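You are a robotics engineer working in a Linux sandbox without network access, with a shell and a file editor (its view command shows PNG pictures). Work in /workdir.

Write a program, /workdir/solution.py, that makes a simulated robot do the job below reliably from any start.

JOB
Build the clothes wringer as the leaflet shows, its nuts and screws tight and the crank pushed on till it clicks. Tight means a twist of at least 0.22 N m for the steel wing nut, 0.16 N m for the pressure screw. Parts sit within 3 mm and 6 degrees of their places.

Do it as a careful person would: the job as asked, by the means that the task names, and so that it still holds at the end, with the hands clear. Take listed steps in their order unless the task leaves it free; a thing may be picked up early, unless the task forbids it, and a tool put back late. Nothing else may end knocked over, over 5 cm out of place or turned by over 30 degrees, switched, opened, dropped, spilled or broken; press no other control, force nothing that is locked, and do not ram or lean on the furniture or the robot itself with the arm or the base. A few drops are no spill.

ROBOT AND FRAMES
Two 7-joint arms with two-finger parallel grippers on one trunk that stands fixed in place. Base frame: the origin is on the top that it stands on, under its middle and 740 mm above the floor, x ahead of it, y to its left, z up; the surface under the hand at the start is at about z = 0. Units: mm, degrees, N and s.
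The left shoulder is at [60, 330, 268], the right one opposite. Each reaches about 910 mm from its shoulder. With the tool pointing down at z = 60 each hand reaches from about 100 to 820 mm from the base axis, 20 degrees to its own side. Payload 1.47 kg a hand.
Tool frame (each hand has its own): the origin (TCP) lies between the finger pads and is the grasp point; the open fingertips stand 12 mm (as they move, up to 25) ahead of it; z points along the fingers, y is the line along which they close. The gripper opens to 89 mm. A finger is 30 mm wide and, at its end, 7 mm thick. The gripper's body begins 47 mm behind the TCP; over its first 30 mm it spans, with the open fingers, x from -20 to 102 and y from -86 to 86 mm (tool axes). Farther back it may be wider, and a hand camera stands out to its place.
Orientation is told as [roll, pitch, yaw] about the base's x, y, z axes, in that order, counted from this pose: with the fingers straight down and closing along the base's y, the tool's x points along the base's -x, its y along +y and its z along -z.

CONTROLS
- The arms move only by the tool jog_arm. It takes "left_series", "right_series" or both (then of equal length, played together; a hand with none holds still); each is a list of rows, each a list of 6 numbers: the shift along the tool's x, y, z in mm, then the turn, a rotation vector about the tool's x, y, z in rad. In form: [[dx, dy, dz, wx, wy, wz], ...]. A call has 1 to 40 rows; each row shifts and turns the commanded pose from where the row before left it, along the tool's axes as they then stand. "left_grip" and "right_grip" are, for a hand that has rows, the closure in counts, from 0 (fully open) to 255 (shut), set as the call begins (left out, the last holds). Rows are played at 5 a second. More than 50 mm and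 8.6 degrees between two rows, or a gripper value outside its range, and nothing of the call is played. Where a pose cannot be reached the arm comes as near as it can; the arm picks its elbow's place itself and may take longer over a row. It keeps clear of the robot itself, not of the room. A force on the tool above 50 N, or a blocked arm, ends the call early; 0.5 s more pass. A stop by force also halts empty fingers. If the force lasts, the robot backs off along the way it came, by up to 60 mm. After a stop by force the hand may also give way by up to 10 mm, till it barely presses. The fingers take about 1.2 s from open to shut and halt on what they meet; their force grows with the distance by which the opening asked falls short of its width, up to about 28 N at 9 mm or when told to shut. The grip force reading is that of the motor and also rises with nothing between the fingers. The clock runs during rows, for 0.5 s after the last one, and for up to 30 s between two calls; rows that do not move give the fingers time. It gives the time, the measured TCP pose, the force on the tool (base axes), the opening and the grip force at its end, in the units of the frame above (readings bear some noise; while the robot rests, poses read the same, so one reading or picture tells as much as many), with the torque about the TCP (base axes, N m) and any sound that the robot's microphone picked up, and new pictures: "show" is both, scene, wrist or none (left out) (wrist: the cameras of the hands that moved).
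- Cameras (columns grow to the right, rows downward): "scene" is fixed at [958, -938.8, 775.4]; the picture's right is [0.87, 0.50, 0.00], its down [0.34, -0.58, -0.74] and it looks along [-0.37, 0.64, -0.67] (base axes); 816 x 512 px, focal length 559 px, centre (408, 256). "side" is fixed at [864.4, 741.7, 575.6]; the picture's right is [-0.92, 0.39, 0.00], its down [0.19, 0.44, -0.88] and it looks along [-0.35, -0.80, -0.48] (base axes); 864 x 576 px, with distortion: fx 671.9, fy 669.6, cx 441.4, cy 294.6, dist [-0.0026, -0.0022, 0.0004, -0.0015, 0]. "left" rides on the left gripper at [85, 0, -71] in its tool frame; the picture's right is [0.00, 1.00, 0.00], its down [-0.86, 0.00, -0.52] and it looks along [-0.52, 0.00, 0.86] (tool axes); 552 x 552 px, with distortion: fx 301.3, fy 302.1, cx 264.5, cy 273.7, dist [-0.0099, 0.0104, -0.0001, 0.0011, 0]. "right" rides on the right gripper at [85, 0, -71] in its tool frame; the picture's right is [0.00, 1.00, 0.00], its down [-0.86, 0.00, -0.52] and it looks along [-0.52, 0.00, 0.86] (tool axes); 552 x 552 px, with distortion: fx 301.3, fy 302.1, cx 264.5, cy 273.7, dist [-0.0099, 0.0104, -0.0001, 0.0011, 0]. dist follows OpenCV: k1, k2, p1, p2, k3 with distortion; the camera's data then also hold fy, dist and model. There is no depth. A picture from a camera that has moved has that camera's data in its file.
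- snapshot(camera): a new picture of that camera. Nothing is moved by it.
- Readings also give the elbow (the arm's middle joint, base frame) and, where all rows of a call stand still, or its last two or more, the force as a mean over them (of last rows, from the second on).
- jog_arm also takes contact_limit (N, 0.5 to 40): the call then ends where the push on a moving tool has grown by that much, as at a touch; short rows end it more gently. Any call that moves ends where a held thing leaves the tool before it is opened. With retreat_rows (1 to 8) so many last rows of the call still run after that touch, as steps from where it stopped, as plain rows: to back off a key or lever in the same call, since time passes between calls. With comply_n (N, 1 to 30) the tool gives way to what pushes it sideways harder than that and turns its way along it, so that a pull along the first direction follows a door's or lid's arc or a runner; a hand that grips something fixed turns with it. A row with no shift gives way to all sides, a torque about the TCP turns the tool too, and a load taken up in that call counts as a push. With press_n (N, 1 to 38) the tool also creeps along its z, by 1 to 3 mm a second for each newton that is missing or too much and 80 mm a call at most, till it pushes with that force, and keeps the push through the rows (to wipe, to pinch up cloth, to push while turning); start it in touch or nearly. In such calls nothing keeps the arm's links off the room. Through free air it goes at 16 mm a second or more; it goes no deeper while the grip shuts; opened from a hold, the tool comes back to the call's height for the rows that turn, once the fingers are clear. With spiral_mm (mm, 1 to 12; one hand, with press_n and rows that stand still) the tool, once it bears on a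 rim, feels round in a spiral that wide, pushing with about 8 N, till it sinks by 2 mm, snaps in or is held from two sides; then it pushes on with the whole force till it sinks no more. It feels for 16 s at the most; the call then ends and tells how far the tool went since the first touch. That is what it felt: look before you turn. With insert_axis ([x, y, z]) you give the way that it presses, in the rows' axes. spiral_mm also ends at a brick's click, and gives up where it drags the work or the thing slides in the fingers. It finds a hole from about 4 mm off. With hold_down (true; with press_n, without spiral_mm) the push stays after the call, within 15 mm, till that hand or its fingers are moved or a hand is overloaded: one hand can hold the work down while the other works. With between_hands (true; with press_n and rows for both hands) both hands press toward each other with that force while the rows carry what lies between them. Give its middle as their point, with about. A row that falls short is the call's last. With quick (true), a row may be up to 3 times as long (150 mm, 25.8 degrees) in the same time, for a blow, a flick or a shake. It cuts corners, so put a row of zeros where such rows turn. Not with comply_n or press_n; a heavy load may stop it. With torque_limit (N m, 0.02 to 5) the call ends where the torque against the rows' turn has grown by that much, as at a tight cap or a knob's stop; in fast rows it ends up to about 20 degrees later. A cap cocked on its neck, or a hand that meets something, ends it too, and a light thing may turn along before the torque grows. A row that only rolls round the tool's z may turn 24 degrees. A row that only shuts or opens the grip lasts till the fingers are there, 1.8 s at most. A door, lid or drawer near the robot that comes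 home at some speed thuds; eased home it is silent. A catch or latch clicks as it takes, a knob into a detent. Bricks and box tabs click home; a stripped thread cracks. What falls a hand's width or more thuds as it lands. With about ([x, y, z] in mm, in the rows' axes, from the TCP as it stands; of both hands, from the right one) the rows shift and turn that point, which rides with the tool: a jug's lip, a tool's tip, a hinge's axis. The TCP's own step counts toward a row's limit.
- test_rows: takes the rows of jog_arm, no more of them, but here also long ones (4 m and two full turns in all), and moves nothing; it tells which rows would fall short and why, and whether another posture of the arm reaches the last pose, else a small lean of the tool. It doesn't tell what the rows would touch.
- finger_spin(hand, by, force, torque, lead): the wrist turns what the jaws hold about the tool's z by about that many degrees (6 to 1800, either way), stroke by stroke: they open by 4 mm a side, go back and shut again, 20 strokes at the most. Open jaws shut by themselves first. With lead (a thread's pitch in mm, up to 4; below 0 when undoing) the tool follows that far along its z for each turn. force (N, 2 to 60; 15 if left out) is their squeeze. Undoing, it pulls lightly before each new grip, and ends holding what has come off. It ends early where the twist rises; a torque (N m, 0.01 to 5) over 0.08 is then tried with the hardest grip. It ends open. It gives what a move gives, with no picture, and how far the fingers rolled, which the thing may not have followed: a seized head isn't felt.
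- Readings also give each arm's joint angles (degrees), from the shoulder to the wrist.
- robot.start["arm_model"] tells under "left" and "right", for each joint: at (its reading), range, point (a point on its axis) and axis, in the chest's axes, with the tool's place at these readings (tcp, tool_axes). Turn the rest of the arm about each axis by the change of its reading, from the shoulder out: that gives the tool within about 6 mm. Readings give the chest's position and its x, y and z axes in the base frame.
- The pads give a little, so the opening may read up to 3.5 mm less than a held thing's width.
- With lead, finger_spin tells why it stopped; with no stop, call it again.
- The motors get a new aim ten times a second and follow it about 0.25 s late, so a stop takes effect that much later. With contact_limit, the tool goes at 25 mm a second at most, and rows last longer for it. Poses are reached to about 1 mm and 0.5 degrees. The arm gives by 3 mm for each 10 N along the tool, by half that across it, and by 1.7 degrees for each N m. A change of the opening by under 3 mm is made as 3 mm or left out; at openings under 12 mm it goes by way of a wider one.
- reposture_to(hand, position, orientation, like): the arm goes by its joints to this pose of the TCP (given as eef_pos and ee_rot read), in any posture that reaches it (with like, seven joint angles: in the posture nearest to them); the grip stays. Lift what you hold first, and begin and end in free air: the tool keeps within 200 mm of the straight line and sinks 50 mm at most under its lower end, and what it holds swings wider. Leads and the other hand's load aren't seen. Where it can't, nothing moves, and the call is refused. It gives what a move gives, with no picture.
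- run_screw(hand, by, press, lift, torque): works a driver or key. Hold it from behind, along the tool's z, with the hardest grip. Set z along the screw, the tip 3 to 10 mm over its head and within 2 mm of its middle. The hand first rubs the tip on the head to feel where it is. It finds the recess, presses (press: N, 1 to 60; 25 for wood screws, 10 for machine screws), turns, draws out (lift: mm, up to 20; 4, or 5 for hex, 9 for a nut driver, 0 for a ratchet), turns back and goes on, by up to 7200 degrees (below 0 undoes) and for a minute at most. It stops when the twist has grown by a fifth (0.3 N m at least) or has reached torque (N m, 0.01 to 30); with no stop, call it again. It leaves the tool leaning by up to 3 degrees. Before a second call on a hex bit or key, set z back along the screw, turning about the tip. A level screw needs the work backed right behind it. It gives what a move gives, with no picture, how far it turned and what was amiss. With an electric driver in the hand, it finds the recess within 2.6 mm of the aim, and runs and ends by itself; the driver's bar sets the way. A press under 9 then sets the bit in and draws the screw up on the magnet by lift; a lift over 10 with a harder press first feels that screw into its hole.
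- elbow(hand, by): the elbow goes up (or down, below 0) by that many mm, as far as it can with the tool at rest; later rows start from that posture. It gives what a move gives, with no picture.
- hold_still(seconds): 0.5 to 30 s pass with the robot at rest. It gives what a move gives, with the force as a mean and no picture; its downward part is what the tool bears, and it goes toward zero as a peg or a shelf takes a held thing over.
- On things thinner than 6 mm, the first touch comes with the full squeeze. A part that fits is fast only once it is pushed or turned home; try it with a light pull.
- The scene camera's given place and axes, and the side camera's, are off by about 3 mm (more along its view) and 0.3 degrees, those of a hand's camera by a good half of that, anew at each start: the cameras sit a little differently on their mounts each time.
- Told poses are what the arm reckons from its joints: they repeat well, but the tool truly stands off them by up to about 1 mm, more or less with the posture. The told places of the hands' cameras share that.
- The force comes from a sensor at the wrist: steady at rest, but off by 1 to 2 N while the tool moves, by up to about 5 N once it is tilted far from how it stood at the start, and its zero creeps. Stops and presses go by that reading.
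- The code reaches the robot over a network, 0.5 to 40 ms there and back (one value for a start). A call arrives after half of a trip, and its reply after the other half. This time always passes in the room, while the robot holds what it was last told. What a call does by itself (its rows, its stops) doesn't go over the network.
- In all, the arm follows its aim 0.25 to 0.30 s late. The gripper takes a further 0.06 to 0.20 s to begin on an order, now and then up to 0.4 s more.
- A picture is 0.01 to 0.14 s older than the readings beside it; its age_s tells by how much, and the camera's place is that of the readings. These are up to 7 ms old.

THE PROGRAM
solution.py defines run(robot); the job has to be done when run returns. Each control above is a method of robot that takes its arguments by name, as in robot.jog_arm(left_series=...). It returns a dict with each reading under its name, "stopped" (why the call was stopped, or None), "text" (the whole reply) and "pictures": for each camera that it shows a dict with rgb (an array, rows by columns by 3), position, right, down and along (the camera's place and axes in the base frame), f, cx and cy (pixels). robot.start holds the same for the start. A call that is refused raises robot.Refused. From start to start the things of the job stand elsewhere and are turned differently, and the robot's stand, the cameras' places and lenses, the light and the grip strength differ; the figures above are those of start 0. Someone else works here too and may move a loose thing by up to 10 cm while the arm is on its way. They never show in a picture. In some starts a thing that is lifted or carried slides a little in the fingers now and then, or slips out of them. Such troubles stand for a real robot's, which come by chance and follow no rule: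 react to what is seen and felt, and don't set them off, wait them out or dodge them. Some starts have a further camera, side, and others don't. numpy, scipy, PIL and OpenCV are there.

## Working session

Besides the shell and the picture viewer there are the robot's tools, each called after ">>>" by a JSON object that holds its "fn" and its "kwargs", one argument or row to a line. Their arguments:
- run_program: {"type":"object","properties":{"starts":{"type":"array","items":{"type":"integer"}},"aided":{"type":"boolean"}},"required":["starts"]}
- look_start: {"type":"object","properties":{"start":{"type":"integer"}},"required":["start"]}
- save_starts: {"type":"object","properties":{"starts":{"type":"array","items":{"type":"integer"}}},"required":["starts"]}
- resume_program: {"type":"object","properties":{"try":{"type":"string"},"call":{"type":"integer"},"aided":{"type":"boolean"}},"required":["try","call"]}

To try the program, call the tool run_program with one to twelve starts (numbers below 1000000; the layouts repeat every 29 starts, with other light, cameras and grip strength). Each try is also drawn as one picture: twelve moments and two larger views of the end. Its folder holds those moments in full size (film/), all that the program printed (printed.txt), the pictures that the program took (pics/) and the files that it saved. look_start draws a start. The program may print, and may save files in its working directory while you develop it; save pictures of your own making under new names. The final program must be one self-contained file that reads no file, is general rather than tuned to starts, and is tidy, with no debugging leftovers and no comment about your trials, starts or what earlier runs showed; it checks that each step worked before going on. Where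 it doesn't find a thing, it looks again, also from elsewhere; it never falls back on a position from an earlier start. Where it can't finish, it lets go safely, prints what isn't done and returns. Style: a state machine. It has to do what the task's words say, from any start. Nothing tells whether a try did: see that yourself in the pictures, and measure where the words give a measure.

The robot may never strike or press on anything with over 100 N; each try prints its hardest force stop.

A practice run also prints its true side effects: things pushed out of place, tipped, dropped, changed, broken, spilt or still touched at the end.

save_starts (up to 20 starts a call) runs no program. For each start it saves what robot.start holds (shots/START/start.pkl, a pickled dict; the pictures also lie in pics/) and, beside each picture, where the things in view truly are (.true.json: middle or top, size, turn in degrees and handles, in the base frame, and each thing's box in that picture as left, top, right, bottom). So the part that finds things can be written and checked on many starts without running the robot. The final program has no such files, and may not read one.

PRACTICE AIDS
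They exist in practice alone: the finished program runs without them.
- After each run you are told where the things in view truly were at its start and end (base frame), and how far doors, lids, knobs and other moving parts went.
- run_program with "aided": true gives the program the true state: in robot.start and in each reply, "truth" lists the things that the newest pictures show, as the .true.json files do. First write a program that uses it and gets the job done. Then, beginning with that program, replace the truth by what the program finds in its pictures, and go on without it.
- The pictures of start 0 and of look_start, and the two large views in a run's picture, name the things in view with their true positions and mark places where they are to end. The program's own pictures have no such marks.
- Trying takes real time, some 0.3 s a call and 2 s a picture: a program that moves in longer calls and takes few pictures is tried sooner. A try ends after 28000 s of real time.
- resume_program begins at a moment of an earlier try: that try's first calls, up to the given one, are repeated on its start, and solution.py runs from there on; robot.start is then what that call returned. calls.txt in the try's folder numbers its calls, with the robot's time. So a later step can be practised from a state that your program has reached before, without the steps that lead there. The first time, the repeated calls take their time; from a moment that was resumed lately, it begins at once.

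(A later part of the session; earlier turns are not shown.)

View /workdir/pics/m.png

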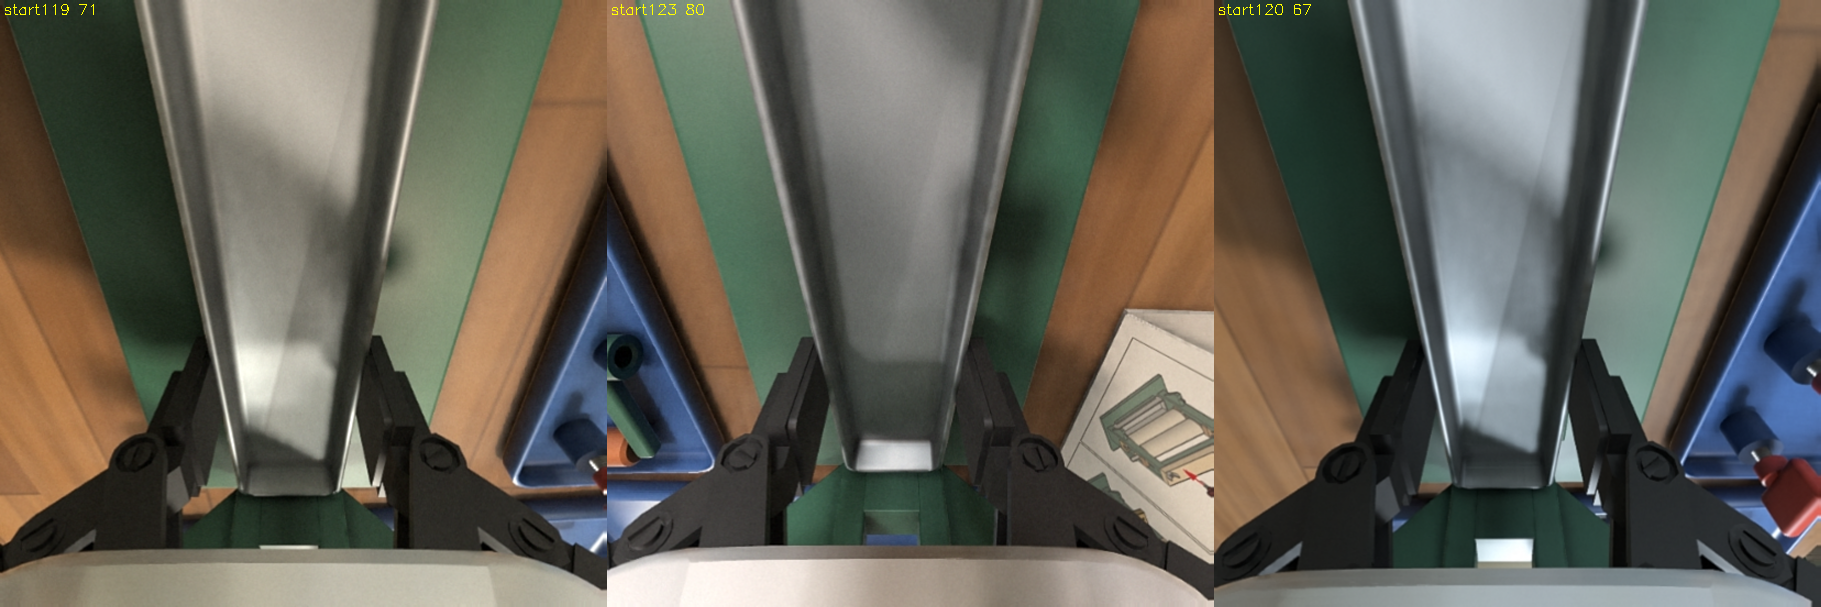

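```bash
cd /workdir/dev && wc -l p*.py && cat p70_job.py
```

```text
    81 p10_geom.py
   146 p20_shape.py
   144 p30_parts.py
   270 p40_vision.py
   228 p50_arm.py
   505 p60_plan.py
   192 p65_way.py
   536 p70_job.py
  2102 total
# ---------------------------------------------------------------- the job

PATIENCE = 11


class Job:
    """The state machine. Each state is a method that returns the next state."""

    def __init__(self, robot):
        self.robot, readings = robot, dict(robot.start)
        self.left, self.right = self.arms = [Arm(robot, side, readings) for side in ('left', 'right')]
        self.bench, self.surveyed, self.frame_known, self.todo = None, False, False, list(STEPS)
        self.step = self.thing = self.plan = self.site = self.way = self.last_seen = None
        self.ways_out, self.setbacks, self.searches, self.carries = [], 0, 0, 0
        self.placed = self.clicked = self.righted = False

    @property
    def arm(self):
        return self.plan.arm

    def run(self):
        state = self.wake
        while state:
            try:
                state = state()
            except (Setback, self.robot.Refused) as trouble:
                print(f'Setback: {trouble}')
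                self.setbacks += 1
                state = self.recover if self.setbacks < PATIENCE + 3 else self.finish if state != self.finish else None
        if self.todo:
            print('Not done:', ', '.join(step.name for step in self.todo))

    # ---- getting about

    def home(self, arm):
        return upright((400, -600, 380), 150) if arm is self.right else upright((600, 330, 380), 180)

    def park(self, arm):
        if gap(arm.pose, self.home(arm))[0] > 20:
            arm.travel(self.home(arm), self.bench.ceiling)

    def go(self, arm, goal, opening=None):
        """Takes a hand to a pose, with the other arm out of its way."""
        self.park(self.right if arm is self.left else self.left)
        arm.travel(goal, self.bench.ceiling, opening)

    def look_at(self, spot, distance, choice=0, thing=None):
        """A picture of a spot by the handiest arm: from above, or aslant from where most of a built-in thing shows.

        Further choices look from other sides.
        """
        options = []
        for arm, yaw in itertools.product(self.arms, range(0, 360, 45 if thing else 90)):
            tool = upright((0, 0, 0), yaw_of(self.bench.frame) + yaw, -10 if thing else 14)
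            tool = shifted(tool, spot - apply(tool @ CAMERA, (0, -0.15 * distance, distance)))
            skin = apply(tool, hand_shape(89).skin)
            tool = shifted(tool, Z * max(0.0, np.max(self.bench.ceiling(skin) - skin[:, 2])))
            if arm.chain.solve(tool) is not None:
                hidden = self.bench.hidden(thing, (tool @ CAMERA)[:3, 3]) if thing else 0
                options.append((strain(arm, tool) + gap(arm.pose, tool)[0] / 600 + 8 * hidden, arm, tool))
        if not options:
            raise Setback('no hand can look there')
        _, arm, tool = sorted(options, key=lambda option: option[0])[choice % len(options)]
        self.go(arm, tool, 89)
        return arm.look()

    # ---- looking round

    def wake(self):
        for arm in (self.right, self.left):
            arm.move(shifted(arm.aim, Z * (390 - arm.aim[2, 3])), pace=45)
        self.left.unwind(self.home(self.left))
        self.right.unwind(upright((480, -150, 350), 180, 6))
        return self.find_frame

    def find_frame(self):
        sort = KINDS['frame']
        if self.bench:
            self.park(self.left)
        for x, y in ((480, -150), (520, -40), (440, -280)):
            self.right.travel(upright((x, y, 350), 180, 6), lambda points: 280.0, 89)
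            view = self.right.look()
            fits = [track(view, FRAME, guess, sort.doubt)
                    for _, guess in sweep(view, FRAME, np.eye(4), (470, y), 230, sort.period, 4)]
            where, likely = max(fits, key=lambda fit: fit[1])
            if likely > 0.55 * sort.usual:
                self.bench = self.bench or Bench()
                self.bench.set_frame(where if where[1, 0] > 0 else where @ flat(0, 0, 0, 180))
                return self.measure_frame if self.surveyed else self.survey
        raise Setback('the frame is not to be seen')

    def measure_frame(self):
        """Measures the frame anew from both ends, where the built-in parts hide least of it."""
        bench, sort, views = self.bench, KINDS['frame'], []
        for arm, end in zip(self.arms, SIDES):
            self.go(arm, bench.frame @ upright((end * 200, 0, 260), 90 + end * 90), 89)
            views.append(arm.look())
        where, likely = track(views[1], FRAME, bench.frame, sort.doubt, bench.built(), views[:1])
        bench.set_frame(where)
        where, likely = track(views[1], FRAME, where, sort.doubt / 3, bench.built(), views[:1])
        if likely < 0.55 * sort.usual:
            self.setbacks += 1
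            return self.find_frame if self.setbacks < PATIENCE else self.finish
        bench.set_frame(where)
        self.frame_known = True
        return self.choose

    def tray_spot(self, side):
        return self.bench.frame[:3, 3] + ((60, side * 330, 0) if side else (165, 0, 0))

    def survey(self):
        """Each hand measures the frame from three sides, which also settles its camera, and looks over its trays."""
        bench, sightings = self.bench, []
        x, y, _ = bench.frame[:3, 3]
        for arm, side, trays in ((self.left, 1, (1,)), (self.right, -1, (0, -1))):
            views = []
            for yaw in (180 + side * 90, 180, 180 - side * 150):
                self.go(arm, upright((x, y + side * 85, 295), yaw, 10), 89)
                views.append(arm.look())
            mount, frame = calibrate(views, bench.frame)
            if min(likeness(view, FRAME, frame) or 0 for view in views) < 0.5 * KINDS['frame'].usual:
                raise Setback('the frame is no longer where it was')
            arm.mount, level = mount, flat(*frame[:3, 3], yaw_of(frame))
            if arm is self.left:
                bench.set_frame(frame)
            else:
                arm.rebase(flat(*bench.frame[:3, 3], yaw_of(bench.frame)) @ inverse(level))
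            for tray in trays:
                spot = self.tray_spot(tray)
                self.go(arm, upright(spot + (-15, 0, 260 if tray else 240), 180, 14))
                view = arm.look()
                bench.add_tray(view, tray, spot[:2])
                sightings += bench.sightings(view, bench.missing(), spot[:2], 220)
        bench.take_in(sightings)
        self.surveyed = self.frame_known = True
        return self.choose

    def search(self):
        """Looks for a part where it was seen last, then over the trays and the frame, each time from another side."""
        spots = [self.tray_spot(side) for side in (0, -1, 1)] + [self.bench.frame[:3, 3] - (110, 0, 0)]
        if self.last_seen is not None:
            spots.insert(0, self.last_seen * (1, 1, 0))
        turn, index = divmod(self.searches, len(spots))
        if turn == 2:
            print(f'No {self.step.kind} is to be found that can be taken.')
            return self.finish
        self.searches += 1
        view = self.look_at(spots[index], 330 if self.step.long else 260, turn)
        self.bench.review(view)
        self.bench.take_in(self.bench.sightings(view, self.bench.missing(), spots[index][:2], 190))
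        return self.choose

    # ---- taking a part

    def choose(self):
        self.thing = self.plan = self.way = None
        self.placed = self.righted = False
        if not self.todo or self.setbacks >= PATIENCE:
            return self.finish
        if not self.frame_known:
            return self.measure_frame if self.surveyed else self.find_frame
        self.step = self.todo[0]
        loose = sorted(self.bench.loose(self.step.kind), key=lambda thing: -thing.pose[1, 3])
        # Mostly only the right arm reaches the far board's place, so the board on the left goes first.
        for things in (loose[:1], loose[1:]) if self.step.kind == 'board' else (loose,):
            found = make_plan(self.bench, self.arms, things, self.step)
            if found:
                self.thing, self.plan = found
                return self.approach
            found = make_detour(self.bench, self.arms, things, self.step)
            if found:
                self.step, self.thing, self.plan = found
                self.setbacks += 1
                return self.approach
        for thing in loose:
            self.forget(thing)
        return self.search

    def forget(self, thing):
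        """Gives up a part as it was known. If a single picture was all that spoke for it, it is doubted there."""
        self.bench.things.remove(thing)
        if len(thing.views) == 1:
            self.bench.doubted.append(thing)
            self.searches = max(self.searches - 1, 0)
        if len(thing.views) != 1 or self.last_seen is None:
            self.last_seen, self.searches = thing.pose[:3, 3], 0

    def approach(self):
        """Comes down to the part in two stages and measures it at each."""
        arm, thing, plan = self.arm, self.thing, self.plan
        self.go(arm, hover(arm, thing.pose @ plan.grip.pose), plan.opening)
        likely = self.bench.measure(thing, arm.look())
        if likely < 0.55:
            raise Setback(f'the {thing.kind} is no longer where it was')
        if not self.bench.room_for(thing.pose @ plan.grip.pose, plan.opening, thing, 0.2):
            self.setbacks += 1
            return self.choose
        self.ways_out = [arm.aim]
        arm.move(thing.pose @ plan.grip.pose @ pose((0, 0, -28)), rest=1)
        near, least = arm.look(), max(0.45, (0.67 - 0.05 * self.setbacks) * likely * self.step.long)
        shown = likeness(near, thing.shape, thing.pose, self.bench.solids(thing)) is not None
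        if shown and self.bench.measure(thing, near) < least:
            raise Setback(f'the {thing.kind} is no longer where it was')
        return self.take

    def take(self):
        arm, thing, grip = self.arm, self.thing, self.plan.grip
        tool = thing.pose @ grip.pose
        near = tool @ pose((0, 0, -20))
        self.ways_out.append(arm.aim)
        self.bench.failed.append(tool)
        touched = arm.play(arm.way_to(near, 5) + arm.way_to(tool, 3.5, start=near), contact_limit=5)
        miss = (inverse(arm.pose) @ tool)[:3, 3] * (1, 0, 1)
        if touched and np.linalg.norm(miss) > 2.5:
            raise Setback(f'the fingers met something beside the {thing.kind}')
        arm.grip(grip.width - 11 if grip.width > 24 else 0)
        if not arm.holds(grip.width):
            raise Setback(f'the fingers shut to {arm.opening:.1f} mm on the {thing.kind}')
        self.bench.failed.pop()
        arm.load, thing.views, self.ways_out, self.carries = (thing.shape, pose(miss) @ inverse(grip.pose)), (), [], 0
        arm.move(shifted(arm.aim, Z * 32), pace=8, contact_limit=18)
        return self.carry

    # ---- putting it in

    def over(self, height):
        """The tool's pose that has the held part at a height on its way in."""
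        return self.site @ self.step.before(self.plan.goal, height) @ inverse(self.arm.load[1])

    def gauge(self, view):
        """Where a picture shows the held part; a large one may also have swung in the fingers."""
        (shape, held), into = self.arm.load, np.kron(np.eye(2), self.plan.grip.pose[:3, :3] ** 2)

        def fit(doubt):
            return track(view, shape, view.tool @ held, np.sqrt(into @ doubt ** 2), self.bench.wringer())

        where, likely = fit(spread(0.7, 0.4, 0.5 if self.step.kind == 'screw' else 1.3, 0.3, 0.6, 0.2))
        if self.step.long or self.step.kind == 'crank':
            swung, swung_likely = fit(spread(2, 0.5, 4, 2, 5, 0.3))
            if swung_likely > max(likely + 0.1, 0.6 * KINDS[self.step.kind].usual):
                return swung
        return where

    def compare(self):
        """Measures the held part, and what it goes into, in one picture."""
        arm, view = self.arm, self.arm.look()
        held = (self.thing.shape, self.gauge(view))
        arm.load = (held[0], inverse(view.tool) @ held[1])
        if self.step.lasting:
            others = [held] + self.bench.built()
            self.site = refine([view], FRAME, self.site, self.site, spread(1, 1, 0.4, 0.1, 0.1, 0.2), others)
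            if (likeness(view, FRAME, self.site, others) or 1) < 0.28 * KINDS['frame'].usual:
                self.frame_known = False
                raise Setback('the frame is no longer where it was')
        if self.step.lasting and self.step.kind == 'screw':
            beam, _ = track(view, SHAPES['beam'], self.site @ BEAM_SEAT, spread(1.2, 1.2, 0.4, 0.1, 0.1, 0.2), [held])
            self.site = beam @ inverse(BEAM_SEAT)

    def carry(self):
        arm, step = self.arm, self.step
        self.site, self.way = self.bench.frame, None
        self.carries += 1
        outside = step.standoff(self.over(step.rims[0] + 4))
        aside = step.long and step.lasting and not step.aslant
        if step.lasting and step.kind == 'crank':
            # The elbow drifts during the long turn; a halt well away from the leaflet lets it be raised again.
            self.go(arm, shifted(outside, X * 70 + Z * 110))
        self.go(arm, shifted(outside, X * 65 + Z * max(0.0, 285 - outside[2, 3])) if aside else outside)
        self.compare()
        if aside:
            self.go(arm, step.standoff(self.over(step.rims[0] + 4)))
        self.ways_out = [arm.aim]
        arm.move(self.over(step.rims[0] + 6), pace=5, rest=3, contact_limit=8)
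        self.compare()
        self.way = Way(arm, step, self.site, self.plan.goal, doubt=0.6 + 0.4 * self.carries)
        self.way.line_up(step.rims[0] + 2)
        return self.insert

    def insert(self):
        step, way, release = self.step, self.way, self.plan.release
        bears = way.descend(release or (0 if step.aslant else -5))
        if bears and way.height > release + step.lands:
            return self.try_beside
        return self.thread if step.twist else self.let_go

    def try_beside(self):
        """The part has caught on something: unless it has slid in the fingers, it is tried a little aside."""
        way = self.way
        height = way.height
        way.step_aside()
        if way.hunt.tries > 13:
            raise Setback(f'the {self.step.name} does not go in')
        if way.hunt.tries % 3 == 2:
            view = self.arm.look()
            if np.any(np.greater(gap(self.gauge(view), view.tool @ self.arm.load[1]), (2.5, 2.5))):
                raise Setback(f'the {self.step.name} has slid in the fingers')
        way.line_up(height + 2)
        return self.insert

    def thread(self):
        """Gives a nut or screw its first turn under a light push, and tries with a light pull if it has taken."""
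        way = self.way
        third = (self.arm.chain.winding(self.arm.aim) - 40) / 3
        for _ in range(3):
            way.turn(third, way.told - self.step.pitch / 3, 8)
            way.trim()
        if way.holds_fast():
            return self.tighten
        way.turn(-3 * third, way.told, 8)
        way.go(way.told - 3.2)
        return self.try_beside

    def tighten(self):
        """Turns the wings half round at a time, and in small steps once they begin to resist."""
        arm, step, way, grip = self.arm, self.step, self.way, self.plan.grip
        height, snug = way.height, False
        arm.load, way.hold = None, inverse(grip.pose)
        for _ in range(70):
            if arm.chain.winding(arm.aim) < 45:
                way.turn(-180, height, 22.5, opening=46, rest=0)
                arm.grip(0)
                if arm.opening < grip.width / 2:
                    break
                height = max(height - step.pitch / 2, -1)
                way.feel()
                way.trim()
            if snug or way.turn(arm.chain.winding(arm.aim) - 40, height, 15, torque_limit=0.1):
                way.turn(2, height, 2)
            snug = way.torque[2] > 0.1
            if way.torque[2] > 1.5 * step.twist:
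                return self.let_go
            way.trim()
        raise Setback(f'the {step.name} does not come tight')

    def grip_anew(self):
        """Feels for the wings of a nut or screw that was lost hold of on its thread."""
        arm, way, grip = self.arm, self.way, self.plan.grip
        self.way, way.hold = None, inverse(grip.pose)
        self.ways_out = [way.tool(45)]
        self.go(arm, way.tool(45), 30)
        arm.move(way.tool(np.clip(way.lowest, 0, 8)), pace=4, contact_limit=5)
        arm.grip(0)
        if not arm.holds(grip.width):
            raise Setback(f'the {self.step.name} is not on its thread')
        arm.load, self.way = (self.thing.shape, way.hold), way
        way.feel()
        if way.holds_fast():
            return self.tighten
        raise Setback(f'the {self.step.name} is loose')

    def let_go(self):
        arm, thing = self.arm, self.thing
        thing.pose = arm.pose @ self.way.hold @ inverse(self.step.axes(self.plan.goal))
        arm.grip(parting_opening(self.plan.grip))
        arm.load, self.way, self.placed = None, None, self.step.lasting
        away = self.step.standoff(arm.aim)
        arm.move(away if self.step.aslant else shifted(away, Z * 20), pace=10, rest=1)
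        self.ways_out = []
        if not self.step.lasting:
            thing.pose = self.site @ self.plan.goal
            return self.choose
        return self.check

    def prop(self, end, x, z, opening):
        """The pose in which the fingertips bear on the frame's end with their corners."""
        lean = rot(Y, end * 30) @ rot(Z, 90 + end * 90) @ DOWN
        return self.site @ pose((x, 0, z) - lean @ (-15.5, 0, fingertip(opening)), lean)

    def press_crank(self):
        """The right hand backs the far post while the left one pushes the crank's hub home."""
        hub = (inverse(self.site) @ self.thing.pose)[0, 3] + 6.3
        self.go(self.right, self.prop(-1, -152, 104, 30), 30)
        self.left.travel(self.prop(1, hub + 12, 110, 0), self.bench.ceiling, 0)
        vice = Vice(self.arms, self.site)
        self.right.line(self.prop(-1, -126, 104, 30), pace=1.5, contact_limit=3)
        self.left.line(self.prop(1, 165, 110, 0), pace=1.5, contact_limit=3)
        vice.shift(0 * vice.OUTWARD)
        for _ in range(28):
            if not vice.clicked and vice.push < 44:
                vice.add(5)
        for _ in range(10):
            if vice.push > 5:
                vice.add(-9)
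        for _ in range(2):
            vice.shift(10 * vice.OUTWARD)
        self.clicked, self.righted = vice.clicked, False
        self.park(self.right)
        return self.check

    def hang_crank(self):
        """Shuts the left hand loosely about the handle, so that the crank comes to hang straight down."""
        aside = apply(inverse(self.site) @ self.thing.pose, (46, 70.3, 0))[1] / 2
        beside, below = (self.site @ upright((208, y, 34 + fingertip(24)), 180) for y in (aside, 0))
        self.go(self.left, shifted(beside, Z * 120), 76)
        touched = self.left.line(beside, pace=5, contact_limit=5) or self.left.line(below, pace=3, contact_limit=8)
        for opening in () if touched else (23, 45):
            self.left.grip(opening)
        self.left.move(shifted(self.left.aim, Z * 120), pace=15)
        self.righted = not touched
        return self.check

    def rub_board(self):
        """Feels whether a board's higher end lies on top of its pin, and if so rubs it about till it drops."""
        board = inverse(self.site) @ self.thing.pose
        side, end = np.sign(board[1, 3]), np.copysign(1, board[2, 0] * board[0, 0])
        tools = [self.site @ pose((end * 78, side * 47.5, 104), rot(X, -side * lean)) @ upright(Z * fingertip(0), yaw)
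                 for lean in (20, 25, 30) for yaw in (0, 180)]
        options = [(arm, tool) for tool in tools for arm in self.arms
                   if self.bench.reachable(arm, tool) and self.bench.room_for(shifted(tool, -Z * 20), 0, self.thing, 4)]
        if not options:
            self.righted = True
            return self.check
        arm, tool = min(options, key=lambda option: strain(*option))
        self.go(arm, tool @ pose((0, 0, -60)), 0)
        arm.move(tool, pace=8, contact_limit=8)
        arm.line(shifted(tool, -Z * 22), pace=1, contact_limit=3)
        self.righted = tool[2, 3] - arm.pose[2, 3] > 13
        if not self.righted:
            angles = np.linspace(0, 8 * np.pi, 70)
            spiral = (1 + 0.3 * angles[:, None]) * np.c_[0.3 * np.cos(angles), np.sin(angles), 0 * angles] - 3.5 * Z
            arm.play([shifted(arm.aim, self.site[:3, :3] @ offset) for offset in spiral])
        arm.move(tool, pace=8)
        arm.move(tool @ pose((0, 0, -60)), pace=15)
        return self.check

    def seat(self):
        """Where the part should now be, in the frame's axes."""
        goal, left = self.plan.goal, inverse(self.site) @ self.thing.pose
        if self.thing.kind == 'board':
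            return flat(0, np.sign(goal[1, 3]) * 53, 78, 0)
        if self.thing.kind == 'crank':
            return crank_at(CRANK_HOME if self.clicked else CRANK_ON)
        return flat(*goal[:3, 3], yaw_of(left)) if self.step.twist else goal

    def inspect(self, seat):
        """Where the part is seen about its seat, and how clearly; if need be, it is looked at from three sides."""
        thing, sort, looks = self.thing, KINDS[self.thing.kind], []
        doubts = [np.where(sort.doubt < 1e-3, sort.doubt, doubt)
                  for doubt in (spread(1, 1, 1.5, 1.5, 1.5, 1), spread(2.5, 2.5, 10, 5, 4, 2))]
        if thing.kind == 'crank':
            doubts = [spread(2, 0.8, 0.8, 8, 2.5, 2.5), spread(4, 1.5, 1.5, 14, 6, 6)]
        thing.pose = seat
        for choice in range(3):
            view = self.look_at(seat[:3, 3], 230, choice, thing)
            seated, astray = (track(view, thing.shape, seat, doubt, self.bench.wringer()) for doubt in doubts)
            if seated[1] > max(0.7 * sort.usual, astray[1] - 0.3 * sort.usual):
                return seated[0], seated[1] / sort.usual
            looks += [(seated[0], seated[1] / sort.usual), (astray[0], astray[1] / sort.usual - 0.3)]
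        return max(looks, key=lambda look: look[1])

    def mend(self, seat):
        """The state that puts right what is amiss with the part as it is seen, or None if it sits well."""
        thing, off = self.thing, inverse(seat) @ self.thing.pose
        distance, angle = gap(seat, thing.pose)
        if thing.kind == 'crank':
            if abs(untwist(off)[3]) > np.radians(3) and not self.righted:
                return self.hang_crank
            return None if self.clicked else self.press_crank
        if thing.kind == 'board' and (abs(off[2, 0]) > 0.02 or off[2, 3] > 5) and not self.righted:
            return self.rub_board
        if (distance > 5 or angle > 12) and not self.step.twist:
            if self.setbacks < PATIENCE - 3 and make_plan(self.bench, self.arms, [thing], self.step):
                return self.choose
            print(f'The {self.step.name} does not seem to sit right, and cannot be taken again.')
        return None

    def check(self):
        """Looks whether the part sits in its place."""
        thing, seat = self.thing, self.seat()
        thing.pose, likely = self.inspect(self.site @ seat)
        if likely < 0.5:
            self.placed = False
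            raise Setback(f'the {self.step.name} is not to be seen in its place')
        mend = self.mend(self.site @ seat)
        if mend:
            self.setbacks += 1
            return mend if self.setbacks < PATIENCE else self.finish
        thing.seat = seat
        self.bench.set_frame(self.bench.frame)
        self.todo.pop(0)
        self.setbacks, self.searches, self.last_seen, self.bench.doubted, self.bench.failed = 0, 0, None, [], []
        return self.choose

    # ---- trouble, and the end

    def recover(self):
        """Backs out; then tries again with the part in hand, lays it back, or looks for it anew."""
        if not self.plan:
            return self.choose
        if self.placed:
            for arm in self.arms:
                arm.line(arm.aim @ pose((0, 0, -25)), pace=5, contact_limit=10)
            return self.check
        arm, step, way = self.arm, self.step, self.way
        arm.play([], rest=3)
        if arm.load and not arm.holds(self.plan.grip.width):
            self.thing.pose, arm.load = arm.pose @ arm.load[1], None
        if not arm.load:
            arm.grip(parting_opening(self.plan.grip) if way else self.plan.opening)
        elif way:
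            way.feel()
            if step.twist and way.height < step.lands and way.holds_fast():
                return self.tighten
            arm.line(way.tool(max(way.told, step.rims[0] + 6)), pace=3, contact_limit=10)
        while self.ways_out:
            arm.move(self.ways_out.pop(), pace=10)
        if not arm.load and way and step.twist:
            return self.grip_anew
        if not arm.load and way and step.lasting:
            self.way, self.placed = None, True
            return self.check
        if not arm.load:
            self.forget(self.thing)
            self.thing = self.plan = self.way = None
            return self.search
        if step.lasting and (not self.frame_known or self.carries >= 3 or self.setbacks >= PATIENCE):
            self.bench.failed.append(self.thing.pose @ self.plan.grip.pose)
            self.plan.goal, self.plan.release = inverse(self.bench.frame) @ self.thing.pose, 0.0
            self.step, self.frame_known = laying_down(step.kind, self.plan.goal), False
        return self.carry

    def finish(self):
        """Sets down what is still held, and takes both hands clear."""
        for arm in self.arms:
            if arm.load:
                arm.line(shifted(arm.aim, -Z * arm.aim[2, 3]), pace=5, contact_limit=4)
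                arm.grip(parting_opening(self.plan.grip))
                arm.load = None
                arm.line(shifted(arm.aim, Z * 50), pace=10)
        for arm in self.arms if self.bench else ():
            self.park(arm)
        return None


def run(robot):
    Job(robot).run()
```

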